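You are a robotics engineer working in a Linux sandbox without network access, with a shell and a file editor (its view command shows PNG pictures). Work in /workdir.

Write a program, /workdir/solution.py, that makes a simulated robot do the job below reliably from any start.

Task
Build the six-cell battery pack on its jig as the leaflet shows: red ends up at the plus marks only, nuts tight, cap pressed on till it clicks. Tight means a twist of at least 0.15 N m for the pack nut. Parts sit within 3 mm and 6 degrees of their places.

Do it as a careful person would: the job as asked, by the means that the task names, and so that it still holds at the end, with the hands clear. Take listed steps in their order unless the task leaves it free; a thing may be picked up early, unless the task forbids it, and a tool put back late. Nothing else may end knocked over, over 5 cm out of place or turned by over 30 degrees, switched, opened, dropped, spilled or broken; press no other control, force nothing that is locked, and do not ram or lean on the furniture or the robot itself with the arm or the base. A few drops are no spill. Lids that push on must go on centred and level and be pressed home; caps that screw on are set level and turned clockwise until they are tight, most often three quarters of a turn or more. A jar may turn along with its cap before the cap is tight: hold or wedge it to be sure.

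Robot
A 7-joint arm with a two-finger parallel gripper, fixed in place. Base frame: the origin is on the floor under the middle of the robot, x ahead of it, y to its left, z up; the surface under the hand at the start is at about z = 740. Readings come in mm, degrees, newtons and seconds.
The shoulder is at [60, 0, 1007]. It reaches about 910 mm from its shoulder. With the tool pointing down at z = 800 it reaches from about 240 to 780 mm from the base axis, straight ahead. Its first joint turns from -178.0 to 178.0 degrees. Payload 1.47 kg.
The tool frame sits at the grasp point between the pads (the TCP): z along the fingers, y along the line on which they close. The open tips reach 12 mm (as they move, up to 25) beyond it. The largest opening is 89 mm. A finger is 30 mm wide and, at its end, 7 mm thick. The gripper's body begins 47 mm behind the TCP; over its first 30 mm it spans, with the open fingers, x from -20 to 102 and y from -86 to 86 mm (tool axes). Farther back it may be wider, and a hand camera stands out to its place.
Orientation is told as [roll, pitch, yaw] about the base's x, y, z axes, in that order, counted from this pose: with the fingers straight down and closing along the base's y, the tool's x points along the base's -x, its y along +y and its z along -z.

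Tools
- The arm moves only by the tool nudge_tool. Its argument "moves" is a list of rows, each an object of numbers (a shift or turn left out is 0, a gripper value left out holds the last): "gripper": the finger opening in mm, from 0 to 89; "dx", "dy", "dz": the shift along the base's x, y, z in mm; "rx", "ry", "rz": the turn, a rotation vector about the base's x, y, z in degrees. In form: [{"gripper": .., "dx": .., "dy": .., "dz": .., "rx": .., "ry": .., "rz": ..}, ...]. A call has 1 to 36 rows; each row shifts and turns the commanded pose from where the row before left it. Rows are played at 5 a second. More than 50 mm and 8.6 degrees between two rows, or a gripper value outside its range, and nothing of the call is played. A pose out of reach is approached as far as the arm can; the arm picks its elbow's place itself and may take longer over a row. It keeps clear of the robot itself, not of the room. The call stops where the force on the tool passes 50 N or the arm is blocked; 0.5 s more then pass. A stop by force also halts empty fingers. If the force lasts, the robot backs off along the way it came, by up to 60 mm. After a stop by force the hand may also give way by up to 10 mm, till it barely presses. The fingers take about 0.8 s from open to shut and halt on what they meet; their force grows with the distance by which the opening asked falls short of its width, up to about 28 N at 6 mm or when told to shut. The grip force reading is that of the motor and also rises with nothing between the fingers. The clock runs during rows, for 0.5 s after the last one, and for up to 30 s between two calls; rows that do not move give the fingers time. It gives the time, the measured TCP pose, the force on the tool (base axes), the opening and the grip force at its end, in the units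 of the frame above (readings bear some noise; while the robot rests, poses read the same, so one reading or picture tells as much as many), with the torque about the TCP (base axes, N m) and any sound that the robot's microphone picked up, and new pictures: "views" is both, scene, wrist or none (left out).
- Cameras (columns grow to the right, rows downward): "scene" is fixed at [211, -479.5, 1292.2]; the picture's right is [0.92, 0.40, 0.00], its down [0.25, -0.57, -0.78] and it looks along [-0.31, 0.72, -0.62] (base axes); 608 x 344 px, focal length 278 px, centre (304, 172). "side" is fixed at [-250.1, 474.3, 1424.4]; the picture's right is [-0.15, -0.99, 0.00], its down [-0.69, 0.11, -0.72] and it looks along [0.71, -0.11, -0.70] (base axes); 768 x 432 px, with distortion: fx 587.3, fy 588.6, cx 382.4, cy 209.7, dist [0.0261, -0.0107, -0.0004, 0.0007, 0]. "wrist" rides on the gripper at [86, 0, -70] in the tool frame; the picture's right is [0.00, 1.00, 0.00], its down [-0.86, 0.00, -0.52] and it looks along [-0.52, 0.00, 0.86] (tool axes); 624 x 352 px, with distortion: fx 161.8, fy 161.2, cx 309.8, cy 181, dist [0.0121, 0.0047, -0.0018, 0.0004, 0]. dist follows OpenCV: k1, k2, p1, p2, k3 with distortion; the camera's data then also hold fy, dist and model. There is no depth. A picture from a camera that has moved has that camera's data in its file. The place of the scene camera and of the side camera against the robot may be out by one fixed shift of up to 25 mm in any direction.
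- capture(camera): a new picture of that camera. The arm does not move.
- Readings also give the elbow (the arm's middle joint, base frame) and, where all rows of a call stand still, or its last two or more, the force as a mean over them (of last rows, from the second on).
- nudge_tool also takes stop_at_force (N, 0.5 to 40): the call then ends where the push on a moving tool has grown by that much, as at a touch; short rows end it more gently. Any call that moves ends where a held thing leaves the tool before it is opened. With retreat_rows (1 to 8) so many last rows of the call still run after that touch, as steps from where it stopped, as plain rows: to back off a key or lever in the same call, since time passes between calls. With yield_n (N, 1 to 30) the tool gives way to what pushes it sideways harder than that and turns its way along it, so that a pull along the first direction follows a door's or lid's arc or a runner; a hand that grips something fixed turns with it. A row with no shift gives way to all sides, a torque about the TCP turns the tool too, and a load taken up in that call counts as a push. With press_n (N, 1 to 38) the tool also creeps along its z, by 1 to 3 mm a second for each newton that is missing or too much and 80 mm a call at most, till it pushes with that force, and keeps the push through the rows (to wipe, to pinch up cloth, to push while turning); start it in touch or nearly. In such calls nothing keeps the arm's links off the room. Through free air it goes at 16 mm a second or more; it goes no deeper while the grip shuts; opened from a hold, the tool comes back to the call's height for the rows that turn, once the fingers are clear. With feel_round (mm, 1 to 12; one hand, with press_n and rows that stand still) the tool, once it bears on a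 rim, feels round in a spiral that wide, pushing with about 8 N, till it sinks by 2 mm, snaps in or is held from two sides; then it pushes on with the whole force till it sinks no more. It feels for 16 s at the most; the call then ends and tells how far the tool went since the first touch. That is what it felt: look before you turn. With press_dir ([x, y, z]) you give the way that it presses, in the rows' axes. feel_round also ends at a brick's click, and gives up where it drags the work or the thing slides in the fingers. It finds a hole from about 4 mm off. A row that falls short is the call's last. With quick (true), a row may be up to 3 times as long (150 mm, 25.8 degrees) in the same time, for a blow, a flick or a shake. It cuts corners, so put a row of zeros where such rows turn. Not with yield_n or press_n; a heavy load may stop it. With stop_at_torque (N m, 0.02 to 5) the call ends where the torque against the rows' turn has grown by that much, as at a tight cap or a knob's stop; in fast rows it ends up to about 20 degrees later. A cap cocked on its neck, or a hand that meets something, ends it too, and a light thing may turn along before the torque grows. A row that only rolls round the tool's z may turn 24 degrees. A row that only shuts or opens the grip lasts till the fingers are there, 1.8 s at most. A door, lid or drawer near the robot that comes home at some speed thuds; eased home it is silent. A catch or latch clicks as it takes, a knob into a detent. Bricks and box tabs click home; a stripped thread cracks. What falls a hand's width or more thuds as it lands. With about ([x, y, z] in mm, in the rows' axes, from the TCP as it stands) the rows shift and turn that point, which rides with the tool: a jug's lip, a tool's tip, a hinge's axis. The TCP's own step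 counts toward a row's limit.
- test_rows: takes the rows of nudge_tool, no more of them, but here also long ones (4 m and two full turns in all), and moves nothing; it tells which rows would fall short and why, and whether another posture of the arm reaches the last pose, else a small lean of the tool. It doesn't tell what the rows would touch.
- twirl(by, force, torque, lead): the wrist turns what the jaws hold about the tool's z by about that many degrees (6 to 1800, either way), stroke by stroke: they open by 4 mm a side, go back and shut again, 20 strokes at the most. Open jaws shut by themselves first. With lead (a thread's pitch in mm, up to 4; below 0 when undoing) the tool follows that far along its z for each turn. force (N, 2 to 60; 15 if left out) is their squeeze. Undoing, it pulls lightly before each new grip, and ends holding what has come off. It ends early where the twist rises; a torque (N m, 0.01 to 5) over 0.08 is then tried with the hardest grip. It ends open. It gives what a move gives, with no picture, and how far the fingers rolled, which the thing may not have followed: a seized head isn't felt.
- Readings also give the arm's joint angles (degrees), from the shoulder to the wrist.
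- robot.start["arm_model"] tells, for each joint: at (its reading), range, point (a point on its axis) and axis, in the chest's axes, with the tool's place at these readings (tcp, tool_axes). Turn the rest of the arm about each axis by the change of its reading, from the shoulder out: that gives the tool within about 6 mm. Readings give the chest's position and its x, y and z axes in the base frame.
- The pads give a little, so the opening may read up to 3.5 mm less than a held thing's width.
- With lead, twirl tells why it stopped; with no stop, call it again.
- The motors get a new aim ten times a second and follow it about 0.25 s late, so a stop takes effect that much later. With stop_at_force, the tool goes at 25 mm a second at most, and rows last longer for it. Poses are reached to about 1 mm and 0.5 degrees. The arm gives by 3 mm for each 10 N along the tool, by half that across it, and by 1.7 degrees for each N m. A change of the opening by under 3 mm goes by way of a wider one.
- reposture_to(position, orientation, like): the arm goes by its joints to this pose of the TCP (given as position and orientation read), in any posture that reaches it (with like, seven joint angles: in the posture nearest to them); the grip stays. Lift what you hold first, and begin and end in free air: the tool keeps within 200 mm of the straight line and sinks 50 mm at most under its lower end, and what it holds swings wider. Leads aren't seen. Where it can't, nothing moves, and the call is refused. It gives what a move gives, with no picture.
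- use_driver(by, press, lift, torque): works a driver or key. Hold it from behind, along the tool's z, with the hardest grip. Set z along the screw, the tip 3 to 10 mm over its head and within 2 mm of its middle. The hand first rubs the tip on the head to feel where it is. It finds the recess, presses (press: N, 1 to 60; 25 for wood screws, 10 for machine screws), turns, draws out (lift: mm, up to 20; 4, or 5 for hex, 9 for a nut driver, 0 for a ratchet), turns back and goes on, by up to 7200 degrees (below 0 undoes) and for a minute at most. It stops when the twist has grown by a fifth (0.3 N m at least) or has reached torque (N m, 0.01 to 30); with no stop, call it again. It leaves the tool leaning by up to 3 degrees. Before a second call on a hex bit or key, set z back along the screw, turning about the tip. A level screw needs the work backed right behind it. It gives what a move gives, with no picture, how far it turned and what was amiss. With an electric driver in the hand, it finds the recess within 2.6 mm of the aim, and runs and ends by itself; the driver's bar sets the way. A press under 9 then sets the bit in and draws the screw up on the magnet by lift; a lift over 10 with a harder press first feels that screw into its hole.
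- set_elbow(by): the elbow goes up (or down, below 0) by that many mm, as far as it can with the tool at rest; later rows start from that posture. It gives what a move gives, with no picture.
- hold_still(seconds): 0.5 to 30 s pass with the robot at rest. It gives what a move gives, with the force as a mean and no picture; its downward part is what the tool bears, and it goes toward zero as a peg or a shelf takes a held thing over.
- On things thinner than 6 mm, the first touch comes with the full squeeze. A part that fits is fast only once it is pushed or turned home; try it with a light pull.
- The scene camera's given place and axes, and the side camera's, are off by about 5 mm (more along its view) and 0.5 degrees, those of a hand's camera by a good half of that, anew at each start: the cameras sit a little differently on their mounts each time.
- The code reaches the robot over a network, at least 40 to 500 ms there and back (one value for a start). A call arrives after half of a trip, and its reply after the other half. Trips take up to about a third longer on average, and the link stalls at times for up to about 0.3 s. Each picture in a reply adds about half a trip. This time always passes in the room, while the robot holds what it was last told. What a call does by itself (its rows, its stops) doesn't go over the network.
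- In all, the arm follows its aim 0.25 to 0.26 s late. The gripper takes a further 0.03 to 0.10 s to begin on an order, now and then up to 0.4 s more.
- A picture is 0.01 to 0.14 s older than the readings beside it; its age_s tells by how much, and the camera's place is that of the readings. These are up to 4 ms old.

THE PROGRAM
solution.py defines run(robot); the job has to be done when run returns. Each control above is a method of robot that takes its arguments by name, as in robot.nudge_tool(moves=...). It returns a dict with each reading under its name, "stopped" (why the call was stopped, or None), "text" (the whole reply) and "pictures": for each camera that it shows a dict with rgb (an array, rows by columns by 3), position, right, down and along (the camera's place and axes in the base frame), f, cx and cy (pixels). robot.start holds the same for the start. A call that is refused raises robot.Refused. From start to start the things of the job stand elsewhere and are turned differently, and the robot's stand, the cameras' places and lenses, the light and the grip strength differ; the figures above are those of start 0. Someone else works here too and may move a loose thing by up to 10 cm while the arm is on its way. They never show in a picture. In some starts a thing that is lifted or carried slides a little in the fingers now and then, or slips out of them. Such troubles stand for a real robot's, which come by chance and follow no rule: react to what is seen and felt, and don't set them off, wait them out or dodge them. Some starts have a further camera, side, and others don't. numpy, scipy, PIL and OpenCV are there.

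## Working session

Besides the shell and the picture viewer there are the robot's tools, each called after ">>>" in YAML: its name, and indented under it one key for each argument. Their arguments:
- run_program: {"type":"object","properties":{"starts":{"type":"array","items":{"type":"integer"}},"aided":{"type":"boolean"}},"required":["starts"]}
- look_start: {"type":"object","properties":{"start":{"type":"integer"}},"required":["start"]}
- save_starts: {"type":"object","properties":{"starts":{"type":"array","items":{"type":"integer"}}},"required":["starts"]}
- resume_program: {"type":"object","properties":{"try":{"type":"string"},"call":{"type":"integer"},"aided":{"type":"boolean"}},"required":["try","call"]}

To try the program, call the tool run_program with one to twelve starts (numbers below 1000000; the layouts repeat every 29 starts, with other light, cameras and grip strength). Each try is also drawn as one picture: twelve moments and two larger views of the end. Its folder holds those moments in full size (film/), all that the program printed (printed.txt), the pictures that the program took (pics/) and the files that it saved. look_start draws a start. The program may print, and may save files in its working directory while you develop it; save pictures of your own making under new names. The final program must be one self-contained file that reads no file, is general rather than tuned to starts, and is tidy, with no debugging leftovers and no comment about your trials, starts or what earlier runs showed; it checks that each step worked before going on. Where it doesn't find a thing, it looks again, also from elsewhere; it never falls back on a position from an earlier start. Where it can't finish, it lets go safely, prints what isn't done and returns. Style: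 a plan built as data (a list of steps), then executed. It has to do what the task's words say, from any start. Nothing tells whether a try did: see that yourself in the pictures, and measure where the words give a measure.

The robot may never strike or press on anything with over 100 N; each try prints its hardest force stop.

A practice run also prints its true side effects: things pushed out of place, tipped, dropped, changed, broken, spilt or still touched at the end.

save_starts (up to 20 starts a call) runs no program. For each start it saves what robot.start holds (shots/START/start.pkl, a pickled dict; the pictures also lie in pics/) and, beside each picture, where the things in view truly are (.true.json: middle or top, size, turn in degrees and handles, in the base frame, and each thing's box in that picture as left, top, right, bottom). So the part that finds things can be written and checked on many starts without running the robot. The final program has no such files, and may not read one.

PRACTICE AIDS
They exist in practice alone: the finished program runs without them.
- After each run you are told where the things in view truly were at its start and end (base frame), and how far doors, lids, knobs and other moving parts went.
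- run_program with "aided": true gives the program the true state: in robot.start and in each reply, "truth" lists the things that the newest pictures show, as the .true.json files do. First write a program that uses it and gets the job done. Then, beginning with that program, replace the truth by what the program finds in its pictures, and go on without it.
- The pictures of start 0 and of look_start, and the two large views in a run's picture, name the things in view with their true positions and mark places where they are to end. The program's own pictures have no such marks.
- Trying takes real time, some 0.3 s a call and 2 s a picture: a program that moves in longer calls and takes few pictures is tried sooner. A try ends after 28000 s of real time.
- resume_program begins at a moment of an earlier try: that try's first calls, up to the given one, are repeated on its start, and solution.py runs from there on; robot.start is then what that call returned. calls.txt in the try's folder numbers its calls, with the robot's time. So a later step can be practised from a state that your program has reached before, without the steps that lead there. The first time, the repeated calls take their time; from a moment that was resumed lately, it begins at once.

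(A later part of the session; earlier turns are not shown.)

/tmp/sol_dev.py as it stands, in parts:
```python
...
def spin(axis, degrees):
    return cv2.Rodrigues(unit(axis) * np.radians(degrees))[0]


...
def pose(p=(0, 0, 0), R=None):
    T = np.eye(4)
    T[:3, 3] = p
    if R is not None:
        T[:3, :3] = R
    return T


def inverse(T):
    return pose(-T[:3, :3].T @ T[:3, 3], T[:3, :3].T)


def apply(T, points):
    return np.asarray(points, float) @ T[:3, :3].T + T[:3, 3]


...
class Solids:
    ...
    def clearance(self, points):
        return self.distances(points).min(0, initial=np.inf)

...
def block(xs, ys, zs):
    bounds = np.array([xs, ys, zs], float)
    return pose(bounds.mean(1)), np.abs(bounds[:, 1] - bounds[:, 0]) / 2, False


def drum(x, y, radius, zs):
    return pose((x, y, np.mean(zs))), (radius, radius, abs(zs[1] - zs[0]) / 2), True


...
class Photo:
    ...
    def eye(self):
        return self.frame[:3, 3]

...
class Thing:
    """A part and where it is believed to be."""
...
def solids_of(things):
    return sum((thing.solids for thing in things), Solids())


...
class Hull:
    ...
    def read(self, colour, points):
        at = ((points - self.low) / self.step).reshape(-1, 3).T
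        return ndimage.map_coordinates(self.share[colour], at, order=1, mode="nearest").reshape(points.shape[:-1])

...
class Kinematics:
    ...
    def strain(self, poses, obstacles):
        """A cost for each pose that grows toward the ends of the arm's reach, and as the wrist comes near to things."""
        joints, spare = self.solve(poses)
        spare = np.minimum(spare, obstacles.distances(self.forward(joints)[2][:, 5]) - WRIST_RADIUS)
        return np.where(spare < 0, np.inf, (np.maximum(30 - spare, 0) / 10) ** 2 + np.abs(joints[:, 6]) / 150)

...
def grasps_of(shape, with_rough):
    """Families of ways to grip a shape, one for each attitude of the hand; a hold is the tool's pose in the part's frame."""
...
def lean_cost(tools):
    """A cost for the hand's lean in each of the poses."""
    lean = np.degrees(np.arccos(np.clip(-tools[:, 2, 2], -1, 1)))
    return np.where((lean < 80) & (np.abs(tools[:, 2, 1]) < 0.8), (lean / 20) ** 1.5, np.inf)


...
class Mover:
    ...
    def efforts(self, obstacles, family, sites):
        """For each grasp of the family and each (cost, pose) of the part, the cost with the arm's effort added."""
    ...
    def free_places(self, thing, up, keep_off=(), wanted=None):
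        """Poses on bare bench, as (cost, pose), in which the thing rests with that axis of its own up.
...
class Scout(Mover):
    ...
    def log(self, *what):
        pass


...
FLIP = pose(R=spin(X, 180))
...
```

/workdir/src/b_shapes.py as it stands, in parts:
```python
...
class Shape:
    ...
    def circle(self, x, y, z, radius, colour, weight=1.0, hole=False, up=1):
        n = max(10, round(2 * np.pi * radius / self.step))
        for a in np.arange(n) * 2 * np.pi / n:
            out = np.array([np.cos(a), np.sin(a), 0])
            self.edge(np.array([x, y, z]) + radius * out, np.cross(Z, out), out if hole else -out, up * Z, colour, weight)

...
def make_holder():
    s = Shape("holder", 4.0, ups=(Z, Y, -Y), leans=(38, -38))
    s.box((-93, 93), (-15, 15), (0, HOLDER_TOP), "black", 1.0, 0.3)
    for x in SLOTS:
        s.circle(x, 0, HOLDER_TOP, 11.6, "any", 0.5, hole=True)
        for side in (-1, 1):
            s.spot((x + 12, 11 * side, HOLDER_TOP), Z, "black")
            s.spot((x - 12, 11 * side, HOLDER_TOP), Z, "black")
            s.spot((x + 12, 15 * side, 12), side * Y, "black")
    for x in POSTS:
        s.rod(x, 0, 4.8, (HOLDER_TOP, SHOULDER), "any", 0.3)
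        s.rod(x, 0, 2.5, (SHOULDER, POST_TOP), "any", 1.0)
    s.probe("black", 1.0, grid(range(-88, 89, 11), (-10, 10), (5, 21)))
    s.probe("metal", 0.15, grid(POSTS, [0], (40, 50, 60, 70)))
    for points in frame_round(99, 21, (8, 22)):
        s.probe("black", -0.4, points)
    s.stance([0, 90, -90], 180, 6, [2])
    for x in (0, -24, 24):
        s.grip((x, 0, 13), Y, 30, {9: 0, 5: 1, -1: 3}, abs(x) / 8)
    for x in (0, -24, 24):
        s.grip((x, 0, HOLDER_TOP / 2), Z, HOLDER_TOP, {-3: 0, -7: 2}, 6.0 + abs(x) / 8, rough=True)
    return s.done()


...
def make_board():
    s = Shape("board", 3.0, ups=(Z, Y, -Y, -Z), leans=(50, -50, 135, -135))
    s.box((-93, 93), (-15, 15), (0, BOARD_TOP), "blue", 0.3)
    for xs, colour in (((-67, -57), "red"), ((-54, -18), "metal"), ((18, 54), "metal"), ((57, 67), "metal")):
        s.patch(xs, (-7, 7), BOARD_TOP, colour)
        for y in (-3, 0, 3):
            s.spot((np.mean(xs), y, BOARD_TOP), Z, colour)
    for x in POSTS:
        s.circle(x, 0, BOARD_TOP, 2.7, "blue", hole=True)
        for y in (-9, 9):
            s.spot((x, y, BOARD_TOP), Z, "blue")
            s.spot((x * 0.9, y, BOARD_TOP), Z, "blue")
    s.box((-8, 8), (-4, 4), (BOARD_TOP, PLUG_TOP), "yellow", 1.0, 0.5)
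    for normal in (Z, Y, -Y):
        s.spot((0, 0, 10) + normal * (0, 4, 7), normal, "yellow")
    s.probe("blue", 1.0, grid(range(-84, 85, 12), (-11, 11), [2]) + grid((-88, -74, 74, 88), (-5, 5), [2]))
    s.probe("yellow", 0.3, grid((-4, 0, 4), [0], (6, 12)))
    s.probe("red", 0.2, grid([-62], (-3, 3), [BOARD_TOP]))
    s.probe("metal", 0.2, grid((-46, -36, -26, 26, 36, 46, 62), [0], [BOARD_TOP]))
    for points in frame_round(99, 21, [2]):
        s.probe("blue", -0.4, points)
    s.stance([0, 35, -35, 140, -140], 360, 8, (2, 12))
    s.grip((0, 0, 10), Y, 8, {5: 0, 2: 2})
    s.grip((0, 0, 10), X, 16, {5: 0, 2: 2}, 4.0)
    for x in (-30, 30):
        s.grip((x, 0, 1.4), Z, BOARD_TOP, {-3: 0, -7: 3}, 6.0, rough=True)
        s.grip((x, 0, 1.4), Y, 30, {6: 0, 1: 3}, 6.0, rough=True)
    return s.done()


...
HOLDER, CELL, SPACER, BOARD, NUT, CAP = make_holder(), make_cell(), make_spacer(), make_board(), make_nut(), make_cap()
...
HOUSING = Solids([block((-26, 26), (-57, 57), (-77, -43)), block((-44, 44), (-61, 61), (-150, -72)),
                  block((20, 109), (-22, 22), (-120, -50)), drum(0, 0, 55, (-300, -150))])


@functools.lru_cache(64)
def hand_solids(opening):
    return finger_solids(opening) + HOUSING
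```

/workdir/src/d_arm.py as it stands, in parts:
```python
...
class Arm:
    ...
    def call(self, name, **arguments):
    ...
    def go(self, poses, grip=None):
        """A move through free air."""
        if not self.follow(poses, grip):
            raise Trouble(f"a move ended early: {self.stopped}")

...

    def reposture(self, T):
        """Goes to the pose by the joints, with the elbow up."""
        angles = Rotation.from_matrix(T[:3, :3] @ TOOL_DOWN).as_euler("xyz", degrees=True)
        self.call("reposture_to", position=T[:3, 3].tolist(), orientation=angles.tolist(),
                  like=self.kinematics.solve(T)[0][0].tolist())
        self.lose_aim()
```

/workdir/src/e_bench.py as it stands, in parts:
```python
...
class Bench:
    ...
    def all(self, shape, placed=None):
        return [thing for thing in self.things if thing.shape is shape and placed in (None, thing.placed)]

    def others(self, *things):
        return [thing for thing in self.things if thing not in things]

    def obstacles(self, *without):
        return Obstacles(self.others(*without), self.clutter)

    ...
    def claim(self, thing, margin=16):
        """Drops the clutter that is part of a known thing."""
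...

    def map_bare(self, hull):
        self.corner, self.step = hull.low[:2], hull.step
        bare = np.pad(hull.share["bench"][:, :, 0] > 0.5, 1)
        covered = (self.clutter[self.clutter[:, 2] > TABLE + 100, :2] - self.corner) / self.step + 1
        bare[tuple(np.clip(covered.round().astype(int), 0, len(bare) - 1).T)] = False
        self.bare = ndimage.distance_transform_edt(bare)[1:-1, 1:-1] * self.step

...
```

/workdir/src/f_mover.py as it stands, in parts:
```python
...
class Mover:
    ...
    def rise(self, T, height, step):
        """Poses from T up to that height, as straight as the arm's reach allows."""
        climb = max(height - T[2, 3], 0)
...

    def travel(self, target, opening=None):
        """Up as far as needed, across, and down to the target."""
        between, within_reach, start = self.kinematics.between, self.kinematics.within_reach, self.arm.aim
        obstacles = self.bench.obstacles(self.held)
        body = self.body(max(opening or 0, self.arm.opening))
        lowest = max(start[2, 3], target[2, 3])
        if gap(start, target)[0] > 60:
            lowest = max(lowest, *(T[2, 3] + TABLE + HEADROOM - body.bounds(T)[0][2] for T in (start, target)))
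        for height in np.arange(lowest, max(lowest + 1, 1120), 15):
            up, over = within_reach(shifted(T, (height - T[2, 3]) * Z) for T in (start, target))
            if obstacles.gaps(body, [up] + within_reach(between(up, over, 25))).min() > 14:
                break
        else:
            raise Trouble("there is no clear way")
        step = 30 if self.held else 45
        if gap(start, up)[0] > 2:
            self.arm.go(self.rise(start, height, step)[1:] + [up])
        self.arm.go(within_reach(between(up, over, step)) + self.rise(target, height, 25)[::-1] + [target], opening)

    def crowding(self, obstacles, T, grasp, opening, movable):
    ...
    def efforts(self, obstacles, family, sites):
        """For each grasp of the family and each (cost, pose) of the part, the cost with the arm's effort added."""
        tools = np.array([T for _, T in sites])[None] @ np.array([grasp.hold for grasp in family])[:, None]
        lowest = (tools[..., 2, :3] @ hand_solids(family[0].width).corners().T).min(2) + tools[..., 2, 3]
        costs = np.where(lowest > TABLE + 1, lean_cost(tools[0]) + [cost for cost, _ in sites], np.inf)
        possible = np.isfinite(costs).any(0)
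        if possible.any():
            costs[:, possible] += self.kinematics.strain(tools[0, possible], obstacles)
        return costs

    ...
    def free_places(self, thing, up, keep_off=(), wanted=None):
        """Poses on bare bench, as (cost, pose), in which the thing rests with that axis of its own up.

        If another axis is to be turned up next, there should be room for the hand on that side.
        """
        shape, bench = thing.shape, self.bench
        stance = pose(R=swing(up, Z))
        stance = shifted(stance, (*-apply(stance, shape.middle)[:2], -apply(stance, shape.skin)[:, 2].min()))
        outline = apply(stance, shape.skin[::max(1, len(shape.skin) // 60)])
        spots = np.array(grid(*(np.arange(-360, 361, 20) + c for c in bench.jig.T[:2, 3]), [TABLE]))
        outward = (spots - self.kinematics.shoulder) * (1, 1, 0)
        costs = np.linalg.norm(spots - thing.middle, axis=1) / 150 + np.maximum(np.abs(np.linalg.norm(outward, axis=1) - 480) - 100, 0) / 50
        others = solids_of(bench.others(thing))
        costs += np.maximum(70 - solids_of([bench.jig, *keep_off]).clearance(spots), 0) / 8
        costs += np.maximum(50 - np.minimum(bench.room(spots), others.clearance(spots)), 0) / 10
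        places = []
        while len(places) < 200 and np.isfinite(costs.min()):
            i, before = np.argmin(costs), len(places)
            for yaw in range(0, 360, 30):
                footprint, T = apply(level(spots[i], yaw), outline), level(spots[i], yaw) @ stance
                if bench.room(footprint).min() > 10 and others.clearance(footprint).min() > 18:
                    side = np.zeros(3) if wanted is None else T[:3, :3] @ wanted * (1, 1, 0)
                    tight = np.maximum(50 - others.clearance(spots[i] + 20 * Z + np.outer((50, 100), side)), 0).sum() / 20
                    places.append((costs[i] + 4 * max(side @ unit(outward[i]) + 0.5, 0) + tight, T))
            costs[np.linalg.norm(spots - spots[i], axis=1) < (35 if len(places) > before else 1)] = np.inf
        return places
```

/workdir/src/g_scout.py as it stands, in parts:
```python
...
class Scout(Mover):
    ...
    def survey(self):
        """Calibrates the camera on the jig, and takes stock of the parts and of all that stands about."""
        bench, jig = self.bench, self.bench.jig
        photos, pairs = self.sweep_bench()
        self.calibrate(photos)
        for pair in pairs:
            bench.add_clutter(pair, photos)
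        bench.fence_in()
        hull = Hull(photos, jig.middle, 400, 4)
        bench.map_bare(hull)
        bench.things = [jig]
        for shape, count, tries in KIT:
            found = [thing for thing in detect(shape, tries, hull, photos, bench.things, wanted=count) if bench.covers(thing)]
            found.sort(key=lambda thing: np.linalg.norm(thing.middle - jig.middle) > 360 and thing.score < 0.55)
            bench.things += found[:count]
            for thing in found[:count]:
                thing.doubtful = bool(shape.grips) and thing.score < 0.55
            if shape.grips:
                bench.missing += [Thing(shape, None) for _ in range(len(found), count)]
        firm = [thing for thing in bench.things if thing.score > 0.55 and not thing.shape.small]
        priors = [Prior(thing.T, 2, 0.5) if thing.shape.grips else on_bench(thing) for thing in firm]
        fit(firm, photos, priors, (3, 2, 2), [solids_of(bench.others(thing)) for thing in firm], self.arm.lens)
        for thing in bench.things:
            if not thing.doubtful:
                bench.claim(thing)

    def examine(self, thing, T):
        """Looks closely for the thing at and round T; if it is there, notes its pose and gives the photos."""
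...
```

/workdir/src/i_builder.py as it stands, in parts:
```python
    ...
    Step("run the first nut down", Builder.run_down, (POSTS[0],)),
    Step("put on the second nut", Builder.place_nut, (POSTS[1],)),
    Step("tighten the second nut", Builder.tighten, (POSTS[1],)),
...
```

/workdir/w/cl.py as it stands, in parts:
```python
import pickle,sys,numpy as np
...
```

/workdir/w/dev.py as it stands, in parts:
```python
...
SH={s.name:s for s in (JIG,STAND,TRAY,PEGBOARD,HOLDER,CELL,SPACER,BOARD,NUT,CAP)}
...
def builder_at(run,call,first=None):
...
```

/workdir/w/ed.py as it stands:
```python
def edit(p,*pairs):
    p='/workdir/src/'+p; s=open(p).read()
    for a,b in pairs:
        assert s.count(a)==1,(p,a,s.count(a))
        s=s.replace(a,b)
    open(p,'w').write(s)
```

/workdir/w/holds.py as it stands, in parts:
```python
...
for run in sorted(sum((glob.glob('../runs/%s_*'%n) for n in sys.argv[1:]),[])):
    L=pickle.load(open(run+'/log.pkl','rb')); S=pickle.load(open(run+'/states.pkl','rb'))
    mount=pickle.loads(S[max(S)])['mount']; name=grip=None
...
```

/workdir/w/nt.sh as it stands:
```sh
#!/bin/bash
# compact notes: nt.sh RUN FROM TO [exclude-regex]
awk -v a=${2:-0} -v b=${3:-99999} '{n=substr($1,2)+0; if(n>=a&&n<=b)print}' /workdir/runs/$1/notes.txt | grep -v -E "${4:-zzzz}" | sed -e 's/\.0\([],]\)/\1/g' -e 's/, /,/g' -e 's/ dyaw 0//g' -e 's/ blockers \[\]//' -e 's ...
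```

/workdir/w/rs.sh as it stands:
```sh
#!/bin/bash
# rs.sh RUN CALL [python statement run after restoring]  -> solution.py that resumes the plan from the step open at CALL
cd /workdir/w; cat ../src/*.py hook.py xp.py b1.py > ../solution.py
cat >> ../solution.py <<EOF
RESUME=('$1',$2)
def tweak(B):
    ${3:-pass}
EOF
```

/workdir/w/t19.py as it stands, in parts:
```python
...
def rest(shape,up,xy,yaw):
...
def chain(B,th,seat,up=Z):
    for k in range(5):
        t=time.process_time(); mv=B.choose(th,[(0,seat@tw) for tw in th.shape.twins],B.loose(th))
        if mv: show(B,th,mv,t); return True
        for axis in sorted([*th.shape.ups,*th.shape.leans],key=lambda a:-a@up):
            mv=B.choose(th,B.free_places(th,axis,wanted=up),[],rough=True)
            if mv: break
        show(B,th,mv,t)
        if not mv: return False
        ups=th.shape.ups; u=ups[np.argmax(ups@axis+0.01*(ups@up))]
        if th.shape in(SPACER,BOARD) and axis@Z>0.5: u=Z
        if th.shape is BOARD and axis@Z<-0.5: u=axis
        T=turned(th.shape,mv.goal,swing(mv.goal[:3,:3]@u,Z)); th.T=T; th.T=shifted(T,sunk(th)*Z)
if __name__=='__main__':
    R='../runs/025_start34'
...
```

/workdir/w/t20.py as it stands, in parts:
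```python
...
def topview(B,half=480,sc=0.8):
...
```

View /workdir/w/o1.png

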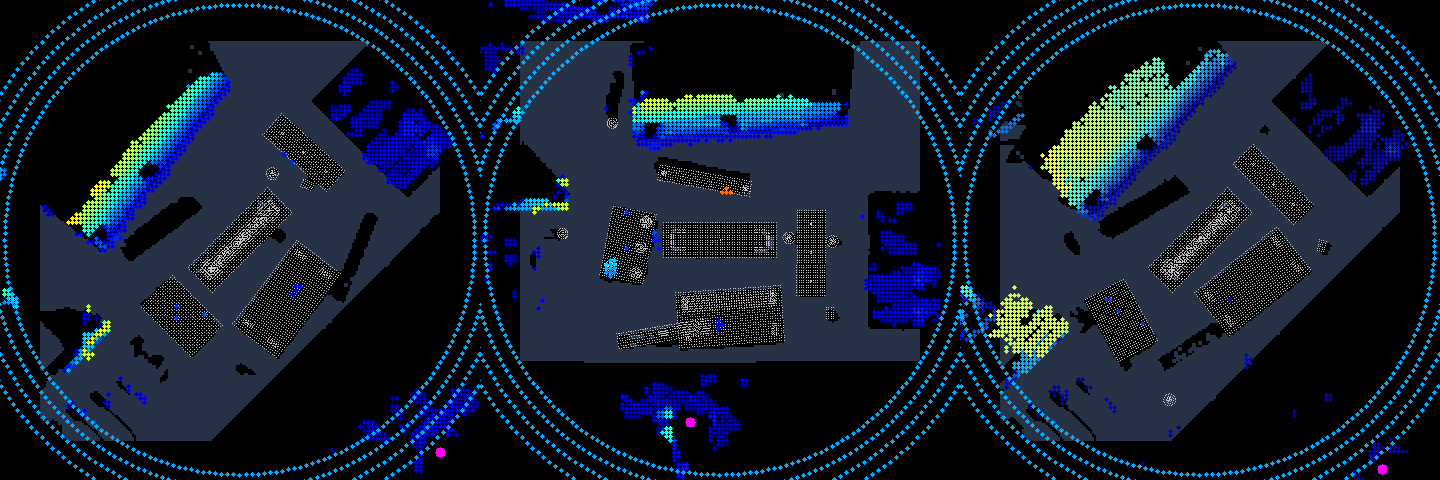

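```bash
cd /workdir/w; python3 - <<'EOF'
from ed import edit
edit('e_bench.py',
('''        self.corner, self.step = hull.low[:2], hull.step
        bare = np.pad(hull.share["bench"][:, :, 0] > 0.5, 1)
''','''        """Notes where the bench is bare, or will be once the parts are gone."""
        self.corner, self.step = hull.low[:2], hull.step
        points = np.indices((*hull.size[:2], 1)).reshape(3, -1).T * self.step + hull.low + 5 * Z
        parts = solids_of(thing for thing in self.things if thing.shape.grips and not thing.doubtful)
        bare = np.pad((hull.share["bench"][:, :, 0] > 0.5) | (parts.clearance(points) < 20).reshape(hull.size[:2]), 1)
'''))
edit('g_scout.py',
('''        bench.map_bare(hull)
        bench.things = [jig]
''','''        bench.things = [jig]
'''),
('''            if not thing.doubtful:
                bench.claim(thing)
''','''            if not thing.doubtful:
                bench.claim(thing)
        bench.map_bare(hull)
'''))
edit('b_shapes.py',
('''                  block((20, 109), (-22, 22), (-120, -50)), drum(0, 0, 55, (-300, -150))])
''','''                  block((20, 109), (-22, 22), (-120, -50)), drum(0, 0, 55, (-300, -150))])
# Balls (x, y, z, radius) well inside the housing, for a quick first test of the room for it.
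CORE = np.array([(0, -25, -105, 26), (0, 25, -105, 26), (0, -35, -62, 12), (0, 35, -62, 12), (88, 0, -70, 12),
                 (88, 0, -100, 12), (0, 0, -170, 45), (0, 0, -240, 45)], float)
'''))
edit('f_mover.py',
('''            costs[:, possible] += self.kinematics.strain(tools[0, possible], obstacles)
''','''            balls = CORE[:, :3] @ tools[0, :, :3, :3].transpose(0, 2, 1) + tools[0, :, None, :3, 3]
            room = (obstacles.tree.query(balls, distance_upper_bound=80)[0] - CORE[:, 3]).min(1)
            costs += np.where(room > 0, np.maximum(25 - room, 0) / 8, np.inf)
            possible &= room > 0
        if possible.any():
            costs[:, possible] += self.kinematics.strain(tools[0, possible], obstacles)
'''),
('''        costs = np.linalg.norm(spots - thing.middle, axis=1) / 150 + np.maximum(np.abs(np.linalg.norm(outward, axis=1) - 480) - 100, 0) / 50
''','''        astray = np.maximum(np.abs(np.linalg.norm(outward, axis=1) - 480) - 100, 0)
        costs = np.linalg.norm(spots - thing.middle, axis=1) / 150 + np.where(astray < 130, astray / 50, np.inf)
        costs[bench.room(spots) < 14] = np.inf
'''),
('while len(places) < 200 and','while len(places) < 480 and'),
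('(35 if len(places) > before else 1)','(42 if len(places) > before else 1)'))
EOF
cat > t26.py <<'EOF'
from t19 import *
import sys,io,contextlib
def rebare(B,run):
    S=pickle.load(open(run+'/states.pkl','rb')); st=pickle.loads(S[sorted(S)[1]]); b=B.bench
    pts=np.indices((*b.bare.shape,1)).reshape(3,-1).T*b.step+np.r_[b.corner,745]
    parts=solids_of(Thing(SH[n],T) for n,T,sc,pl,d in st['things'] if SH[n].grips and not d)
    b.bare=ndimage.distance_transform_edt(np.pad((b.bare>0)|(parts.clearance(pts)<20).reshape(b.bare.shape),1))[1:-1,1:-1]*b.step
def at_step(run,text):
    S=pickle.load(open(run+'/states.pkl','rb')); k=[k for k in sorted(S) if text in pickle.loads(S[k])['step']][0]
    B=builder_at(run,k); rebare(B,run); return B
def scatter(B,th,up,rng):
    for _ in range(500):
        xy=apply(B.bench.jig.T,(rng.uniform(-230,230),rng.uniform(-190,150),0))[:2]; th.T=rest(th.shape,up,xy,rng.uniform(0,360))
        sk=apply(th.T,th.shape.skin)
        if B.bench.room(sk).min()>0 and solids_of(B.bench.others(th)).clearance(sk).min()>2: return xy
CASES=[('nut','second nut',NUT,-Z),('nut','second nut',NUT,Y),('cap','cap',CAP,-Z),('cap','cap',CAP,Y),('cap','cap',CAP,X),('board','contact',BOARD,spin(X,129)@Z),('board','contact',BOARD,-Z),('board','contact',BOARD,Y),
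 ('spacer','spacer',SPACER,Y),('cell','2 with its red end down',CELL,Y),('cell','2 with its red end down',CELL,Z),('holder','holder',HOLDER,Y)]
if __name__=='__main__':
    rng=np.random.default_rng(int(sys.argv[1])); runs=sorted(glob.glob('../runs/029_*')+glob.glob('../runs/030_*'))
    for name,step,shape,up in CASES:
        if sys.argv[3:] and name not in sys.argv[3:]: continue
        for k in range(int(sys.argv[2])):
            run=runs[rng.integers(len(runs))]; B=at_step(run,step); th=B.bench.all(shape,False)[0]; xy=scatter(B,th,up,rng)
            seat=B.bench.jig.T@pose((0,0,8)) if shape is HOLDER else B.seat(shape,{NUT:82,CELL:12}.get(shape,0))@(FLIP if shape is CELL else np.eye(4))
            T0=th.T; buf=io.StringIO(); t=time.process_time()
            with contextlib.redirect_stdout(buf): ok=chain(B,th,seat,-Z if shape is CELL else Z)
            L=buf.getvalue().splitlines()
            print(name,up.round(1),run[8:],apply(inverse(B.bench.jig.T),np.r_[xy,740])[:2].round(),'OK' if ok else 'FAIL',len(L),'%.0fs'%(time.process_time()-t),' '.join(re.sub(r'.*part tilt (\S+).*',r'\1',l).strip() for l in L),flush=True)
EOF
(python3 t26.py 1 5 nut cap spacer holder > /tmp/a1.txt 2>&1 &) ; timeout 570 python3 t26.py 2 5 board cell > /tmp/a2.txt 2>&1; cat /tmp/a1.txt /tmp/a2.txt
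```

```text
nut [-0. -0. -1.] 029_start21 [-109.   65.] OK 2 8s 180>107 90>0
nut [-0. -0. -1.] 030_start22 [ -7. 143.] FAIL 5 35s 180>180 180>180 180>180 180>180 180>180
nut [-0. -0. -1.] 029_start13 [57. 74.] OK 2 6s 180>107 90>0
nut [-0. -0. -1.] 030_start25 [ 192. -177.] OK 2 7s 180>107 90>0
nut [-0. -0. -1.] 030_start28 [-162.   89.] OK 2 6s 180>107 90>0
nut [0. 1. 0.] 029_start21 [-142. -162.] OK 1 2s 90>0
nut [0. 1. 0.] 030_start24 [173. -30.] OK 1 1s 90>0
nut [0. 1. 0.] 030_start28 [64. 84.] OK 1 2s 90>0
nut [0. 1. 0.] 030_start38 [ -8. 114.] OK 1 2s 90>0
nut [0. 1. 0.] 029_start15 [193.  91.] OK 1 2s 90>0
cap [-0. -0. -1.] 029_start13 [-117.   71.] OK 3 9s 180>90 90>90 90>0
cap [-0. -0. -1.] 030_start24 [ 152. -169.] OK 2 6s 180>90 90>0
cap [-0. -0. -1.] 029_start21 [ 61. -61.] OK 2 10s 180>120 90>0
cap [-0. -0. -1.] 029_start15 [61. 85.] OK 2 4s 180>90 90>0
cap [-0. -0. -1.] 030_start63 [-140.  149.] OK 3 12s 180>90 90>90 90>0
cap [0. 1. 0.] 030_start22 [121.  47.] OK 1 0s 90>0
cap [0. 1. 0.] 029_start15 [40. 95.] OK 3 7s 90>90 90>25 0>0
cap [0. 1. 0.] 029_start20 [-180. -121.] OK 1 0s 90>0
cap [0. 1. 0.] 029_start15 [126.  79.] OK 3 6s 90>90 90>25 0>0
cap [0. 1. 0.] 029_start18 [ 45. 122.] OK 1 0s 90>0
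cap [1. 0. 0.] 029_start18 [-94.  71.] OK 2 9s 90>90 90>0
cap [1. 0. 0.] 030_start22 [-161.  138.] OK 2 8s 90>90 90>0
cap [1. 0. 0.] 030_start25 [ 160. -148.] OK 1 1s 90>0
cap [1. 0. 0.] 029_start17 [-88. -56.] OK 2 10s 90>90 90>0
cap [1. 0. 0.] 030_start63 [ 65. -60.] OK 1 0s 90>0
spacer [0. 1. 0.] 029_start16 [-221. -162.] OK 2 2s 90>55 0>0
spacer [0. 1. 0.] 029_start20 [-17. 111.] OK 2 2s 90>55 0>0
spacer [0. 1. 0.] 029_start20 [-187.  137.] OK 2 1s 90>55 0>0
spacer [0. 1. 0.] 030_start27 [-219. -168.] OK 2 1s 90>55 0>0
spacer [0. 1. 0.] 029_start18 [ 67. 132.] OK 2 1s 90>55 0>0
holder [0. 1. 0.] 030_start63 [205. 138.] OK 3 4s 90>90 90>38 0>0
holder [0. 1. 0.] 030_start27 [ 29. 118.] OK 2 2s 90>38 0>0
holder [0. 1. 0.] 029_start13 [ 70. 132.] OK 2 2s 90>38 0>0
holder [0. 1. 0.] 030_start38 [155. 140.] OK 2 2s 90>38 0>0
holder [0. 1. 0.] 030_start23 [-172.  142.] OK 2 2s 90>38 0>0
board [ 0.  -0.8 -0.6] 030_start28 [  2. 129.] FAIL 1 8s 8.1s none
board [ 0.  -0.8 -0.6] 029_start17 [-99. 119.] FAIL 1 6s 5.8s none
board [ 0.  -0.8 -0.6] 029_start17 [ 78. 117.] FAIL 1 5s 5.4s none
board [ 0.  -0.8 -0.6] 029_start12 [ 135. -172.] OK 2 2s 129>50 0>0
board [ 0.  -0.8 -0.6] 030_start27 [225. 138.] OK 2 2s 129>50 0>0
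board [-0. -0. -1.] 030_start23 [ 73. 127.] FAIL 5 26s 180>180 180>180 180>180 180>180 180>180
board [-0. -0. -1.] 030_start27 [-82.  75.] FAIL 5 22s 180>180 180>180 180>180 180>180 180>180
board [-0. -0. -1.] 030_start24 [-121. -134.] FAIL 5 25s 180>180 180>180 180>180 180>180 180>180
board [-0. -0. -1.] 029_start21 [ -6. 134.] FAIL 5 21s 180>180 180>180 180>180 180>180 180>180
board [-0. -0. -1.] 030_start28 [-87. 107.] FAIL 5 24s 180>180 180>180 180>180 180>180 180>180
board [0. 1. 0.] 029_start21 [-57. 146.] OK 2 2s 90>50 0>0
board [0. 1. 0.] 030_start27 [ 21. 133.] OK 2 2s 90>50 0>0
board [0. 1. 0.] 030_start38 [-81. 150.] OK 2 2s 90>50 0>0
board [0. 1. 0.] 029_start16 [150.  90.] OK 2 2s 90>50 0>0
board [0. 1. 0.] 029_start21 [-101.   85.] OK 2 1s 90>50 0>0
cell [0. 1. 0.] 029_start21 [-212. -185.] OK 2 6s 90>90 90>180
cell [0. 1. 0.] 029_start12 [-149.  124.] OK 2 8s 90>90 90>180
cell [0. 1. 0.] 030_start38 [ 56. 124.] OK 1 1s 90>180
cell [0. 1. 0.] 029_start17 [-166.  131.] OK 2 4s 90>180 180>180
cell [0. 1. 0.] 029_start21 [96. 71.] OK 1 1s 90>180
cell [0. 0. 1.] 029_start17 [ 88. 140.] OK 2 3s 0>90 90>180
cell [0. 0. 1.] 029_start13 [-159. -141.] OK 3 7s 0>90 90>90 90>180
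cell [0. 0. 1.] 029_start12 [-178. -139.] OK 2 3s 0>90 90>180
cell [0. 0. 1.] 030_start38 [-163.   90.] OK 3 7s 0>90 90>90 90>180
cell [0. 0. 1.] 029_start20 [127. 139.] OK 2 3s 0>90 90>180
```

```bash
cd /workdir/w; python3 - <<'EOF'
from ed import edit
edit('b_shapes.py',('leans=(50, -50, 135, -135)','leans=(50, -50, 150, -150)'))
s=open('t19.py').read().replace("if th.shape is BOARD and axis@Z<-0.5: u=axis","if th.shape is BOARD and -0.95<axis@Z<-0.5: u=spin(X,-129*np.sign(axis[1]))@Z")
open('t19.py','w').write(s)
EOF
cat > t27.py <<'EOF'
from t26 import *
from t20 import topview
B=at_step('../runs/030_start22','second nut'); th=B.bench.all(NUT,False)[0]; th.T=rest(NUT,-Z,apply(B.bench.jig.T,(-7,143,0))[:2],0)
im,px=topview(B,480,0.7)
ax=NUT.leans[2]; pl=B.free_places(th,ax,wanted=Z); print(len(pl))
for c,T in pl: cv2.circle(im,px(T[:3,3]),3,(0,255,0))
cv2.circle(im,px(th.middle),5,(0,0,255)); cv2.imwrite('o1.png',im)
ob=B.bench.obstacles(th); here=B.bench.obstacles()
for fam in grasps_of(NUT,True):
    st=[(0,th.T@tw) for tw in NUT.twins]
    a=B.efforts(here,fam,st); 
    if not np.isfinite(a).any(): continue
    b=B.efforts(ob,fam,pl); tools=np.array([T for _,T in pl])@fam[0].hold
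    if np.isfinite(lean_cost(tools)).any(): print(fam[0].hold[:3,2].round(2),fam[0].hold[:3,0].round(2),np.isfinite(a).sum(),np.isfinite(b).any(0).sum(),np.isfinite(b).sum(),np.degrees(np.arccos(-tools[0,2,2])).round())
EOF
python3 t27.py; ./rs.sh 026_start9 53
```

```text
419
[ 0.   -0.21  0.98] [ 0.   -0.98 -0.21] 80 0 0 61.0
[ 0.   -0.42  0.91] [ 0.   -0.91 -0.42] 20 0 0 48.0
[ 0.   -0.64  0.77] [ 0.   -0.77 -0.64] 16 263 6312 33.0
[ 0.   -0.21  0.98] [-0.    0.98  0.21] 48 78 1092 61.0
[ 0.   -0.42  0.91] [-0.    0.91  0.42] 14 167 3006 48.0
```

>>> resume_program:
  try: "026_start9"
  call: 51
  aided: true

```text
start 9: the program ran to its end; ended at 1363 s after 467 calls; force stops 0; side effects: none; picture: runs/031_start9/film.png
truly, at the start (base frame, mm): cell holder middle [544.0, -29.0, 783.0], turned 80.0 degrees; battery cell middle [369.0, 159.0, 780.0], turned -101.0 degrees; battery cell middle [359.0, 108.0, 780.0], turned -101.0 degrees; battery cell middle [438.0, 255.0, 775.0], turned 85.0 degrees; battery cell middle [410.0, 98.0, 780.0], turned -101.0 degrees; battery cell middle [659.0, 155.0, 775.0], turned 75.0 degrees; battery cell middle [461.0, 88.0, 780.0], turned -101.0 degrees; cell spacer middle [303.0, -78.0, 760.0], turned -86.0 degrees; contact board middle [238.0, 54.0, 759.0], turned 100.0 degrees; pack nut middle [423.0, -284.0, 746.0], turned 34.0 degrees; pack nut middle [429.0, -197.0, 746.0], turned 86.0 degrees; connector cap middle [279.0, -280.0, 748.0], turned 179.0 degrees; yellow motor arm middle [345.0, -418.0, 770.0], turned -90.0 degrees; red motor arm middle [280.0, -418.0, 770.0], turned -90.0 degrees; nut board middle [400.0, -242.0, 747.0], turned -90.0 degrees; yellow propeller middle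 [420.0, -418.0, 750.0], turned -92.0 degrees
truly, at the end (base frame, mm): cell holder middle [425.0, -59.0, 791.0], turned -90.0 degrees; battery cell middle [425.0, -120.0, 787.0], turned 148.0 degrees; battery cell middle [425.0, 1.0, 787.0], turned -45.0 degrees; battery cell middle [425.0, -96.0, 787.0], turned 25.0 degrees; battery cell middle [425.0, -71.0, 787.0], turned 69.0 degrees; battery cell middle [425.0, -47.0, 787.0], turned 59.0 degrees; battery cell middle [425.0, -23.0, 787.0], turned 155.0 degrees; cell spacer middle [425.0, -59.0, 815.0], turned -90.0 degrees; contact board middle [425.0, -59.0, 830.0], turned -90.0 degrees; pack nut middle [425.0, 23.0, 831.0], turned 124.0 degrees; pack nut middle [425.0, -141.0, 831.0], turned 2.0 degrees; connector cap middle [425.0, -59.0, 835.0], turned 90.0 degrees; pack parts board middle [272.0, -80.0, 747.0], turned -86.0 degrees; cell stand middle [415.0, 123.0, 750.0], turned -102.0 degrees; nut board middle [400.0, -242.0, 747.0], turned -90.0 degrees; battery pack leaflet middle [724.0, -94.0, 873.0], turned -88.0 degrees
Trying to put the holder in the jig: a move ended early: the pose is out of reach.
Freeing the hand: the hand can't draw back: the pose is out of reach.
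Freeing the hand: the hand can't draw back: the pose is out of reach.
Trying to put in cell 2 with its red end up: a move ended early: stopped in row 8: the held thing left the tool; the commanded pose is now the measured one.
The pack is built.
```

```bash
cd /workdir/w; ./nt.sh 031_start9 0 110 'track|standoff|gripped'; python3 cl.py 031_start9 "range(14,48)" | cut -c1-200
```

```text
#0 t129 === put the holder in the jig
#5 t138 examine cell at [370,160,781]: 0.79/1.01 [370,159,781] d[1.2 0.4 0.7] tilt 180/180
#11 t152 examine holder at [544,-29,784]: 0.44/0.53 [598,-31,763] d[-0.8 -4.9 -7.1] dyaw -0 tilt 84/69
#16 t165 examine holder at [598,-31,763]: 0.60/0.53 [599,-26,770] d[0.5 0.2 0.3] dyaw -0 tilt 68/69
#16 t165 marks [nan,nan,nan,nan,nan,nan] [0.02,0.03,0.03,0.02,0.02,0.02]
#19 t174 marks [nan,nan,nan,nan,nan,nan] [0.03,0.04,0.03,0.03,0.03,0.02]
#22 t182 marks [nan,nan,nan,nan,nan,nan] [0.02,0.03,0.03,0.02,0.02,0.01]
#22 t182 move none
#22 t182 move none
#22 t182 move none
#22 t182 move cost 19.4 grasp 6.9 open 44 tilt 25>53 goal [573,-343,749]
#32 t208 hold 0.84>0.62 d [-0.4,0.1,-0.3] r [0.1,0.2,0.3] w 25.6 truth d[-0.1 -0.6  0.2] dyaw -0 tilt 38/39
#36 t213 lower err [-0.2,1,0.9] F [-0.5,-0.2,0.2]
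#40 t220 !! a move ended early: the pose is out of reach.
#41 t222 !! Freeing the hand: the hand can't draw back: the pose is out of reach.
#42 t223 !! Freeing the hand: the hand can't draw back: the pose is out of reach.
#48 t238 examine holder at [586,-319,784]: 0.59/0.59 [602,-299,756] d[ 0.9 -0.5  0.6] tilt 90/90
#52 t249 examine holder at [602,-299,756]: 0.57/0.54 [602,-299,755] d[ 1.2 -0.7  0.3] tilt 90/90
#52 t249 marks [nan,nan,nan,nan,nan,nan] [0.02,0.01,0,0.02,0.01,0.01]
#55 t257 marks [nan,nan,nan,nan,nan,nan] [0.02,0,0,0.02,0.01,0.01]
#58 t262 marks [nan,nan,nan,nan,nan,nan] [0.01,0.01,0.01,0.02,0.01,0.02]
#58 t262 move none
#58 t262 move none
#58 t262 move none
#58 t262 move cost 15.3 grasp 6.9 open 44 tilt 12>53 goal [573,-343,749]
#67 t279 hold 0.70>0.65 d [-0.4,-0,1] r [-0.1,-0.1,-0.1] w 26.3 truth d[ 0.8  0.1 -0.7] tilt 38/38
#71 t285 lower err [1.4,-1.1,-0.4] F [0.2,-0.5,-0.2]
#78 t298 examine holder at [587,-321,783]: 0.75/0.74 [571,-347,784] d[ 0.3 -0.3  0.7] dyaw -0 tilt 0/0
#82 t307 examine holder at [571,-347,784]: 0.75/0.61 [572,-347,783] d[ 0.7 -0.4  0.4] dyaw -0 tilt 0/0
#82 t307 marks [nan,nan,nan,nan,nan,nan] [nan,-0.04,-0,0.03,-0.01,nan]
#84 t312 marks [0.6,-0.03,0.6,-0.03,0.6,-0.03] [nan,-0.04,-0,0.03,-0.01,nan]
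#84 t312 move cost 6.8 grasp 1.9 open 48 tilt 12>12 goal [426,-60,748]
#93 t333 hold 0.84>0.76 d [-0.4,1,-0.7] r [-0.1,0.1,0.1] w 30.0 truth d[ 0.6 -0.   0.5] dyaw -0 tilt 0/0
#97 t339 lower err [0.2,-0.4,10] F [-0.5,0.6,-2.2]
#99 t343 lower err [0.5,-0.3,0.2] F [-1.2,-0.1,2.9]
#102 t346 sits 0.73 off 0.6 lean 0.1 d[1.5 0.2 0.5] tilt 0/0
#110 t369 pack [0.05 0.53 0.02] yaw -0.03 tilt 0.00 [0.57,0.03,0.54,0.06,0.56,0.04]
#110 t369 === put in cell 1 with its red end up
#14 nudge 4 [575, -19, 922] [0, -15, -99] q [-51, 27, 64, 106, -40, 73, -53] F [0, 0, -1] w89 
#15 nudge 27 [556, 0, 825] [0, 20, 121] q [-37, 18, 44, 127, -50, 42, 102] F [0, 0, 0] w89 
#17 nudge 4 [556, 2, 943] [0, 20, 121] q [-42, 2, 49, 123, -26, 51, 82] F [-1, 0, 0] w89 
#18 nudge 26 [574, -31, 816] [0, 0, -127] q [-50, 31, 51, 116, -32, 49, -35] F [0, -1, 1] w89 
#20 nudge 4 [574, -33, 944] [0, 0, -127] q [-59, 19, 62, 108, -18, 64, -44] F [0, -1, 0] w89 
#21 nudge 25 [549, 6, 839] [0, 20, 122] q [-40, 16, 48, 128, -47, 42, 100] F [0, 0, 0] w89 
#23 nudge 4 [552, 8, 946] [0, 20, 122] q [-44, 0, 52, 124, -24, 51, 81] F [0, 0, 1] w89 
#24 nudge 28 [548, -12, 822] [23, -11, -101] q [-39, 13, 38, 136, -62, 24, -28] F [-1, 0, 0] w44 
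#26 nudge 6 [557, -16, 798] [23, -11, -101] q [-36, 18, 35, 133, -70, 24, -22] F [1, 0, 0] w44 
#27 nudge 3 [562, -18, 784] [23, -11, -101] q [-35, 22, 33, 132, -74, 25, -19] F [0, 0, 0] w44 
#28 nudge 2 [561, -18, 783] [23, -11, -100] q [-35, 22, 33, 132, -74, 24, -20] F [0, 0, 0] w26 
#29 nudge 6 [561, -17, 810] [23, -11, -100] q [-37, 17, 36, 133, -66, 25, -26] F [-1, 0, -1] w26 
#30 nudge 7 [560, -19, 962] [23, -11, -100] q [-41, -8, 42, 132, -17, 35, -68] F [0, 1, -1] w26 
#31 nudge 29 [563, -353, 802] [52, -7, -40] q [-102, 92, 82, 89, -41, 59, -175] F [0, -1, -1] w26 
#33 nudge 1 [563, -350, 802] [53, -8, -40] q [-102, 93, 82, 90, -41, 59, -176] F [0, 1, -1] w26 
#34 nudge 4 [562, -352, 789] [53, -8, -40] q [-102, 95, 82, 89, -44, 59, -175] F [0, 0, -2] w26 
#35 nudge 3 [563, -351, 780] [52, -8, -40] q [-102, 96, 82, 89, -45, 59, -175] F [0, 0, -2] w26 
#36 nudge 7 [562, -351, 777] [52, -8, -40] q [-102, 97, 82, 89, -45, 59, -175] F [0, 0, 0] w26 stopped in row 3: the force on the tool changed by as much as was asked; the commanded pose now lies on t
#37 nudge 2 [561, -352, 777] [52, -8, -39] q [-102, 97, 82, 88, -45, 60, -176] F [0, 0, 1] w37 
#38 nudge 5 [546, -379, 803] [52, -8, -39] q [-103, 98, 88, 84, -47, 67, -175] F [0, 0, 0] w36 
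#39 nudge 4 [546, -378, 894] [52, -8, -39] q [-103, 90, 93, 85, -42, 70, -170] F [0, 0, 0] w36 
#40 nudge 36 [547, -375, 895] [46, -21, -26] q [-92, 118, 128, 83, -80, 96, -176] F [1, 1, 0] w89 out of reach, approached as far as the arm can: row 4 (row 4: joint 2, 7 at its end (1 is at the shoul
#41 nudge 5 [544, -386, 906] [46, -20, -26] q [-89, 118, 132, 80, -82, 100, -175] F [-1, -1, 0] w89 out of reach, approached as far as the arm can: row 3 (row 3: joint 2, 7 at its end (1 is at the sho
#42 nudge 5 [542, -394, 914] [46, -21, -27] q [-87, 118, 137, 78, -84, 103, -176] F [0, 0, 0] w89 out of reach, approached as far as the arm can: row 2 (row 2: joint 2, 7 at its end (1 is at the shoul
#43 nudge 4 [542, -395, 997] [46, -20, -27] q [-87, 105, 134, 72, -74, 102, -172] F [0, 0, -1] w89 
#44 repos 0 [370, -253, 1021] [0, 10, 141] q [-39, -23, 0, 134, 0, 59, 0] F [0, 0, 1] w89 
#45 nudge 15 [568, -325, 835] [0, 0, 147] q [-34, 34, 1, 92, -1, 54, 0] F [-1, 0, 1] w89 
#47 nudge 20 [570, -333, 837] [0, -15, 36] q [-28, 32, -11, 96, 27, 50, 90] F [-1, -1, 0] w89 
```

```bash
cd /workdir/w; cat > t28.py <<'EOF'
import pickle,glob,sys,numpy as np
for run in sorted(sum((glob.glob('../runs/%s_*'%n) for n in sys.argv[1:]),[])):
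    L=pickle.load(open(run+'/log.pkl','rb')); R=[(i,r) for i,(t,r) in enumerate(L) if 'joint angles' in r and i>3]
    q=np.array([r['joint angles'] for i,r in R]); e=np.array([r['elbow'] for i,r in R])
    print(run[8:],'j3 %d..%d'%(q[:,2].min(),q[:,2].max()),'|j3| med %d'%np.median(abs(q[:,2])),'j2 max %d'%q[:,1].max(),'j5 %d..%d'%(q[:,4].min(),q[:,4].max()),'j6 %d..%d'%(q[:,5].min(),q[:,5].max()),'j7 %d..%d'%(q[:,6].min(),q[:,6].max()),'elbow zmin %d'%e[:,2].min(),'reach',sum('out of reach' in r.get('text','') for i,r in R))
print(L[0][1]['arm_model']['range'])
EOF
python3 t28.py 029 030 031; python3 cl.py 026_start9 "range(0,52,3)" | cut -c1-110
```

```text
029_start12 j3 -43..27 |j3| med 7 j2 max 57 j5 -30..35 j6 26..84 j7 -117..176 elbow zmin 1120 reach 0
029_start13 j3 -30..27 |j3| med 7 j2 max 44 j5 -33..33 j6 20..81 j7 -138..159 elbow zmin 1179 reach 0
029_start15 j3 -46..25 |j3| med 10 j2 max 56 j5 -33..46 j6 -15..85 j7 -124..175 elbow zmin 1131 reach 0
029_start16 j3 -22..37 |j3| med 8 j2 max 44 j5 -32..34 j6 23..72 j7 -132..158 elbow zmin 1182 reach 0
029_start17 j3 -65..24 |j3| med 28 j2 max 71 j5 -118..48 j6 -3..92 j7 -123..175 elbow zmin 1048 reach 0
029_start18 j3 -37..26 |j3| med 13 j2 max 69 j5 -36..32 j6 -13..86 j7 -117..175 elbow zmin 1059 reach 0
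029_start20 j3 -37..32 |j3| med 9 j2 max 68 j5 -32..28 j6 23..91 j7 -120..175 elbow zmin 1066 reach 0
029_start21 j3 -100..24 |j3| med 7 j2 max 65 j5 -35..52 j6 -30..92 j7 -122..175 elbow zmin 1077 reach 0
030_start22 j3 -51..30 |j3| med 18 j2 max 62 j5 -39..35 j6 8..88 j7 -117..175 elbow zmin 1100 reach 0
030_start23 j3 -69..61 |j3| med 25 j2 max 67 j5 -47..69 j6 -15..91 j7 -125..159 elbow zmin 1075 reach 0
030_start24 j3 -55..21 |j3| med 28 j2 max 55 j5 -48..57 j6 25..81 j7 -130..175 elbow zmin 1135 reach 0
030_start25 j3 -63..17 |j3| med 24 j2 max 57 j5 -31..39 j6 -62..80 j7 -123..175 elbow zmin 1131 reach 0
030_start27 j3 -54..17 |j3| med 13 j2 max 57 j5 -31..38 j6 13..90 j7 -123..175 elbow zmin 1129 reach 0
030_start28 j3 -21..45 |j3| med 11 j2 max 34 j5 -36..38 j6 22..78 j7 -128..150 elbow zmin 1223 reach 0
030_start38 j3 -103..158 |j3| med 74 j2 max 69 j5 -77..53 j6 16..96 j7 -126..157 elbow zmin 1079 reach 1
030_start63 j3 -37..61 |j3| med 12 j2 max 81 j5 -47..32 j6 -13..89 j7 -117..176 elbow zmin 1026 reach 0
031_start9 j3 -118..136 |j3| med 16 j2 max 117 j5 -83..57 j6 10..102 j7 -175..151 elbow zmin 897 reach 3
[[-175.0, 175.0], [-116.0, 118.0], [-175.0, 175.0], [-3.0, 181.0], [-175.0, 175.0], [-95.0, 178.0], [-175.0, 175.0]]
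#0  0 [326, -307, 1041] [0, 0, 0] q [-49, -14, 0, 120, 0, 75, 131] F [0, -1, 0] w89 
#3 nudge 10 [309, -81, 923] [0, 25, -90] q [-27, -28, -7, 151, 18, 72, -131] F [0, -1, 0] w89 
#12 nudge 6 [449, 119, 935] [0, 30, -90] q [-11, -11, 14, 137, 39, 59, -110] F [0, -2, 0] w89 
#18 nudge 29 [401, -50, 855] [0, 5, 90] q [-49, -19, 44, 152, 12, 42, 75] F [1, 0, 0] w89 
#21 nudge 5 [451, -67, 926] [0, 20, 90] q [-58, -20, 55, 138, -5, 52, 89] F [-1, 1, -1] w89 
#30 nudge 16 [367, 167, 853] [0, 0, 123] q [-27, -22, 57, 150, 26, 46, 66] F [1, 0, 0] w89 
#48 nudge 2 [548, -6, 780] [0, 0, -100] q [-52, 34, 53, 122, -40, 44, -52] F [0, 0, 1] w30 
#51 nudge 14 [552, -20, 831] [0, -15, -127] q [-43, 32, 52, 110, -39, 68, -25] F [0, 0, 0] w89 
```

```bash
cd /workdir/w; python3 - <<'EOF'
from ed import edit
edit('b_shapes.py',('leans=(38, -38)','leans=(33, -33, 37, -37)'))
edit('d_arm.py',('''    def reposture(self, T):''','''    def raise_elbow(self):
        """Brings the elbow back up if it has drifted to one side, where the wrist would run out of range."""
        if abs(self.reading["joint angles"][2]) > 30:
            self.call("set_elbow", by=300)

    def reposture(self, T):'''))
edit('f_mover.py',('''            self.arm.go(self.rise(start, height, step)[1:] + [up])
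''','''            self.arm.go(self.rise(start, height, step)[1:] + [up])
        self.arm.raise_elbow()
'''))
EOF
./rs.sh 026_start9 53 "del PLAN[2:]"
```

```text
(no output)
```

>>> resume_program:
  try: "026_start9"
  call: 51
  aided: true

```text
start 9: the program ran to its end; ended at 385 s after 117 calls; force stops 0; side effects: none; picture: runs/032_start9/film.png
truly, at the start (base frame, mm): cell holder middle [544.0, -29.0, 783.0], turned 80.0 degrees; battery cell middle [369.0, 159.0, 780.0], turned -101.0 degrees; battery cell middle [359.0, 108.0, 780.0], turned -101.0 degrees; battery cell middle [438.0, 255.0, 775.0], turned 85.0 degrees; battery cell middle [410.0, 98.0, 780.0], turned -101.0 degrees; battery cell middle [659.0, 155.0, 775.0], turned 75.0 degrees; battery cell middle [461.0, 88.0, 780.0], turned -101.0 degrees; cell spacer middle [303.0, -78.0, 760.0], turned -86.0 degrees; contact board middle [238.0, 54.0, 759.0], turned 100.0 degrees; pack nut middle [423.0, -284.0, 746.0], turned 34.0 degrees; pack nut middle [429.0, -197.0, 746.0], turned 86.0 degrees; connector cap middle [279.0, -280.0, 748.0], turned 179.0 degrees; yellow motor arm middle [345.0, -418.0, 770.0], turned -90.0 degrees; red motor arm middle [280.0, -418.0, 770.0], turned -90.0 degrees; nut board middle [400.0, -242.0, 747.0], turned -90.0 degrees; yellow propeller middle [420.0, -418.0, 750.0], turned -92.0 degrees
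truly, at the end (base frame, mm): cell holder middle [425.0, -60.0, 791.0], turned -90.0 degrees; battery cell middle [369.0, 159.0, 780.0], turned -101.0 degrees; battery cell middle [426.0, 0.0, 787.0], turned -45.0 degrees; battery cell middle [438.0, 255.0, 775.0], turned 85.0 degrees; battery cell middle [410.0, 98.0, 780.0], turned -101.0 degrees; battery cell middle [659.0, 155.0, 775.0], turned 75.0 degrees; battery cell middle [461.0, 88.0, 780.0], turned -101.0 degrees; cell spacer middle [303.0, -78.0, 760.0], turned -86.0 degrees; contact board middle [238.0, 54.0, 759.0], turned 100.0 degrees; pack nut middle [423.0, -284.0, 746.0], turned 34.0 degrees; pack nut middle [429.0, -197.0, 746.0], turned 86.0 degrees; connector cap middle [279.0, -280.0, 748.0], turned 179.0 degrees; cell stand middle [415.0, 123.0, 750.0], turned -101.0 degrees; pack parts board middle [272.0, -80.0, 747.0], turned -86.0 degrees; nut board middle [400.0, -242.0, 747.0], turned -90.0 degrees; battery pack leaflet middle [734.0, -97.0, 873.0], turned -85.0 degrees
Trying to put the holder in the jig: a move ended early: the pose is out of reach.
Freeing the hand: the hand can't draw back: the pose is out of reach.
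Freeing the hand: the hand can't draw back: the pose is out of reach.
The pack is built.
```

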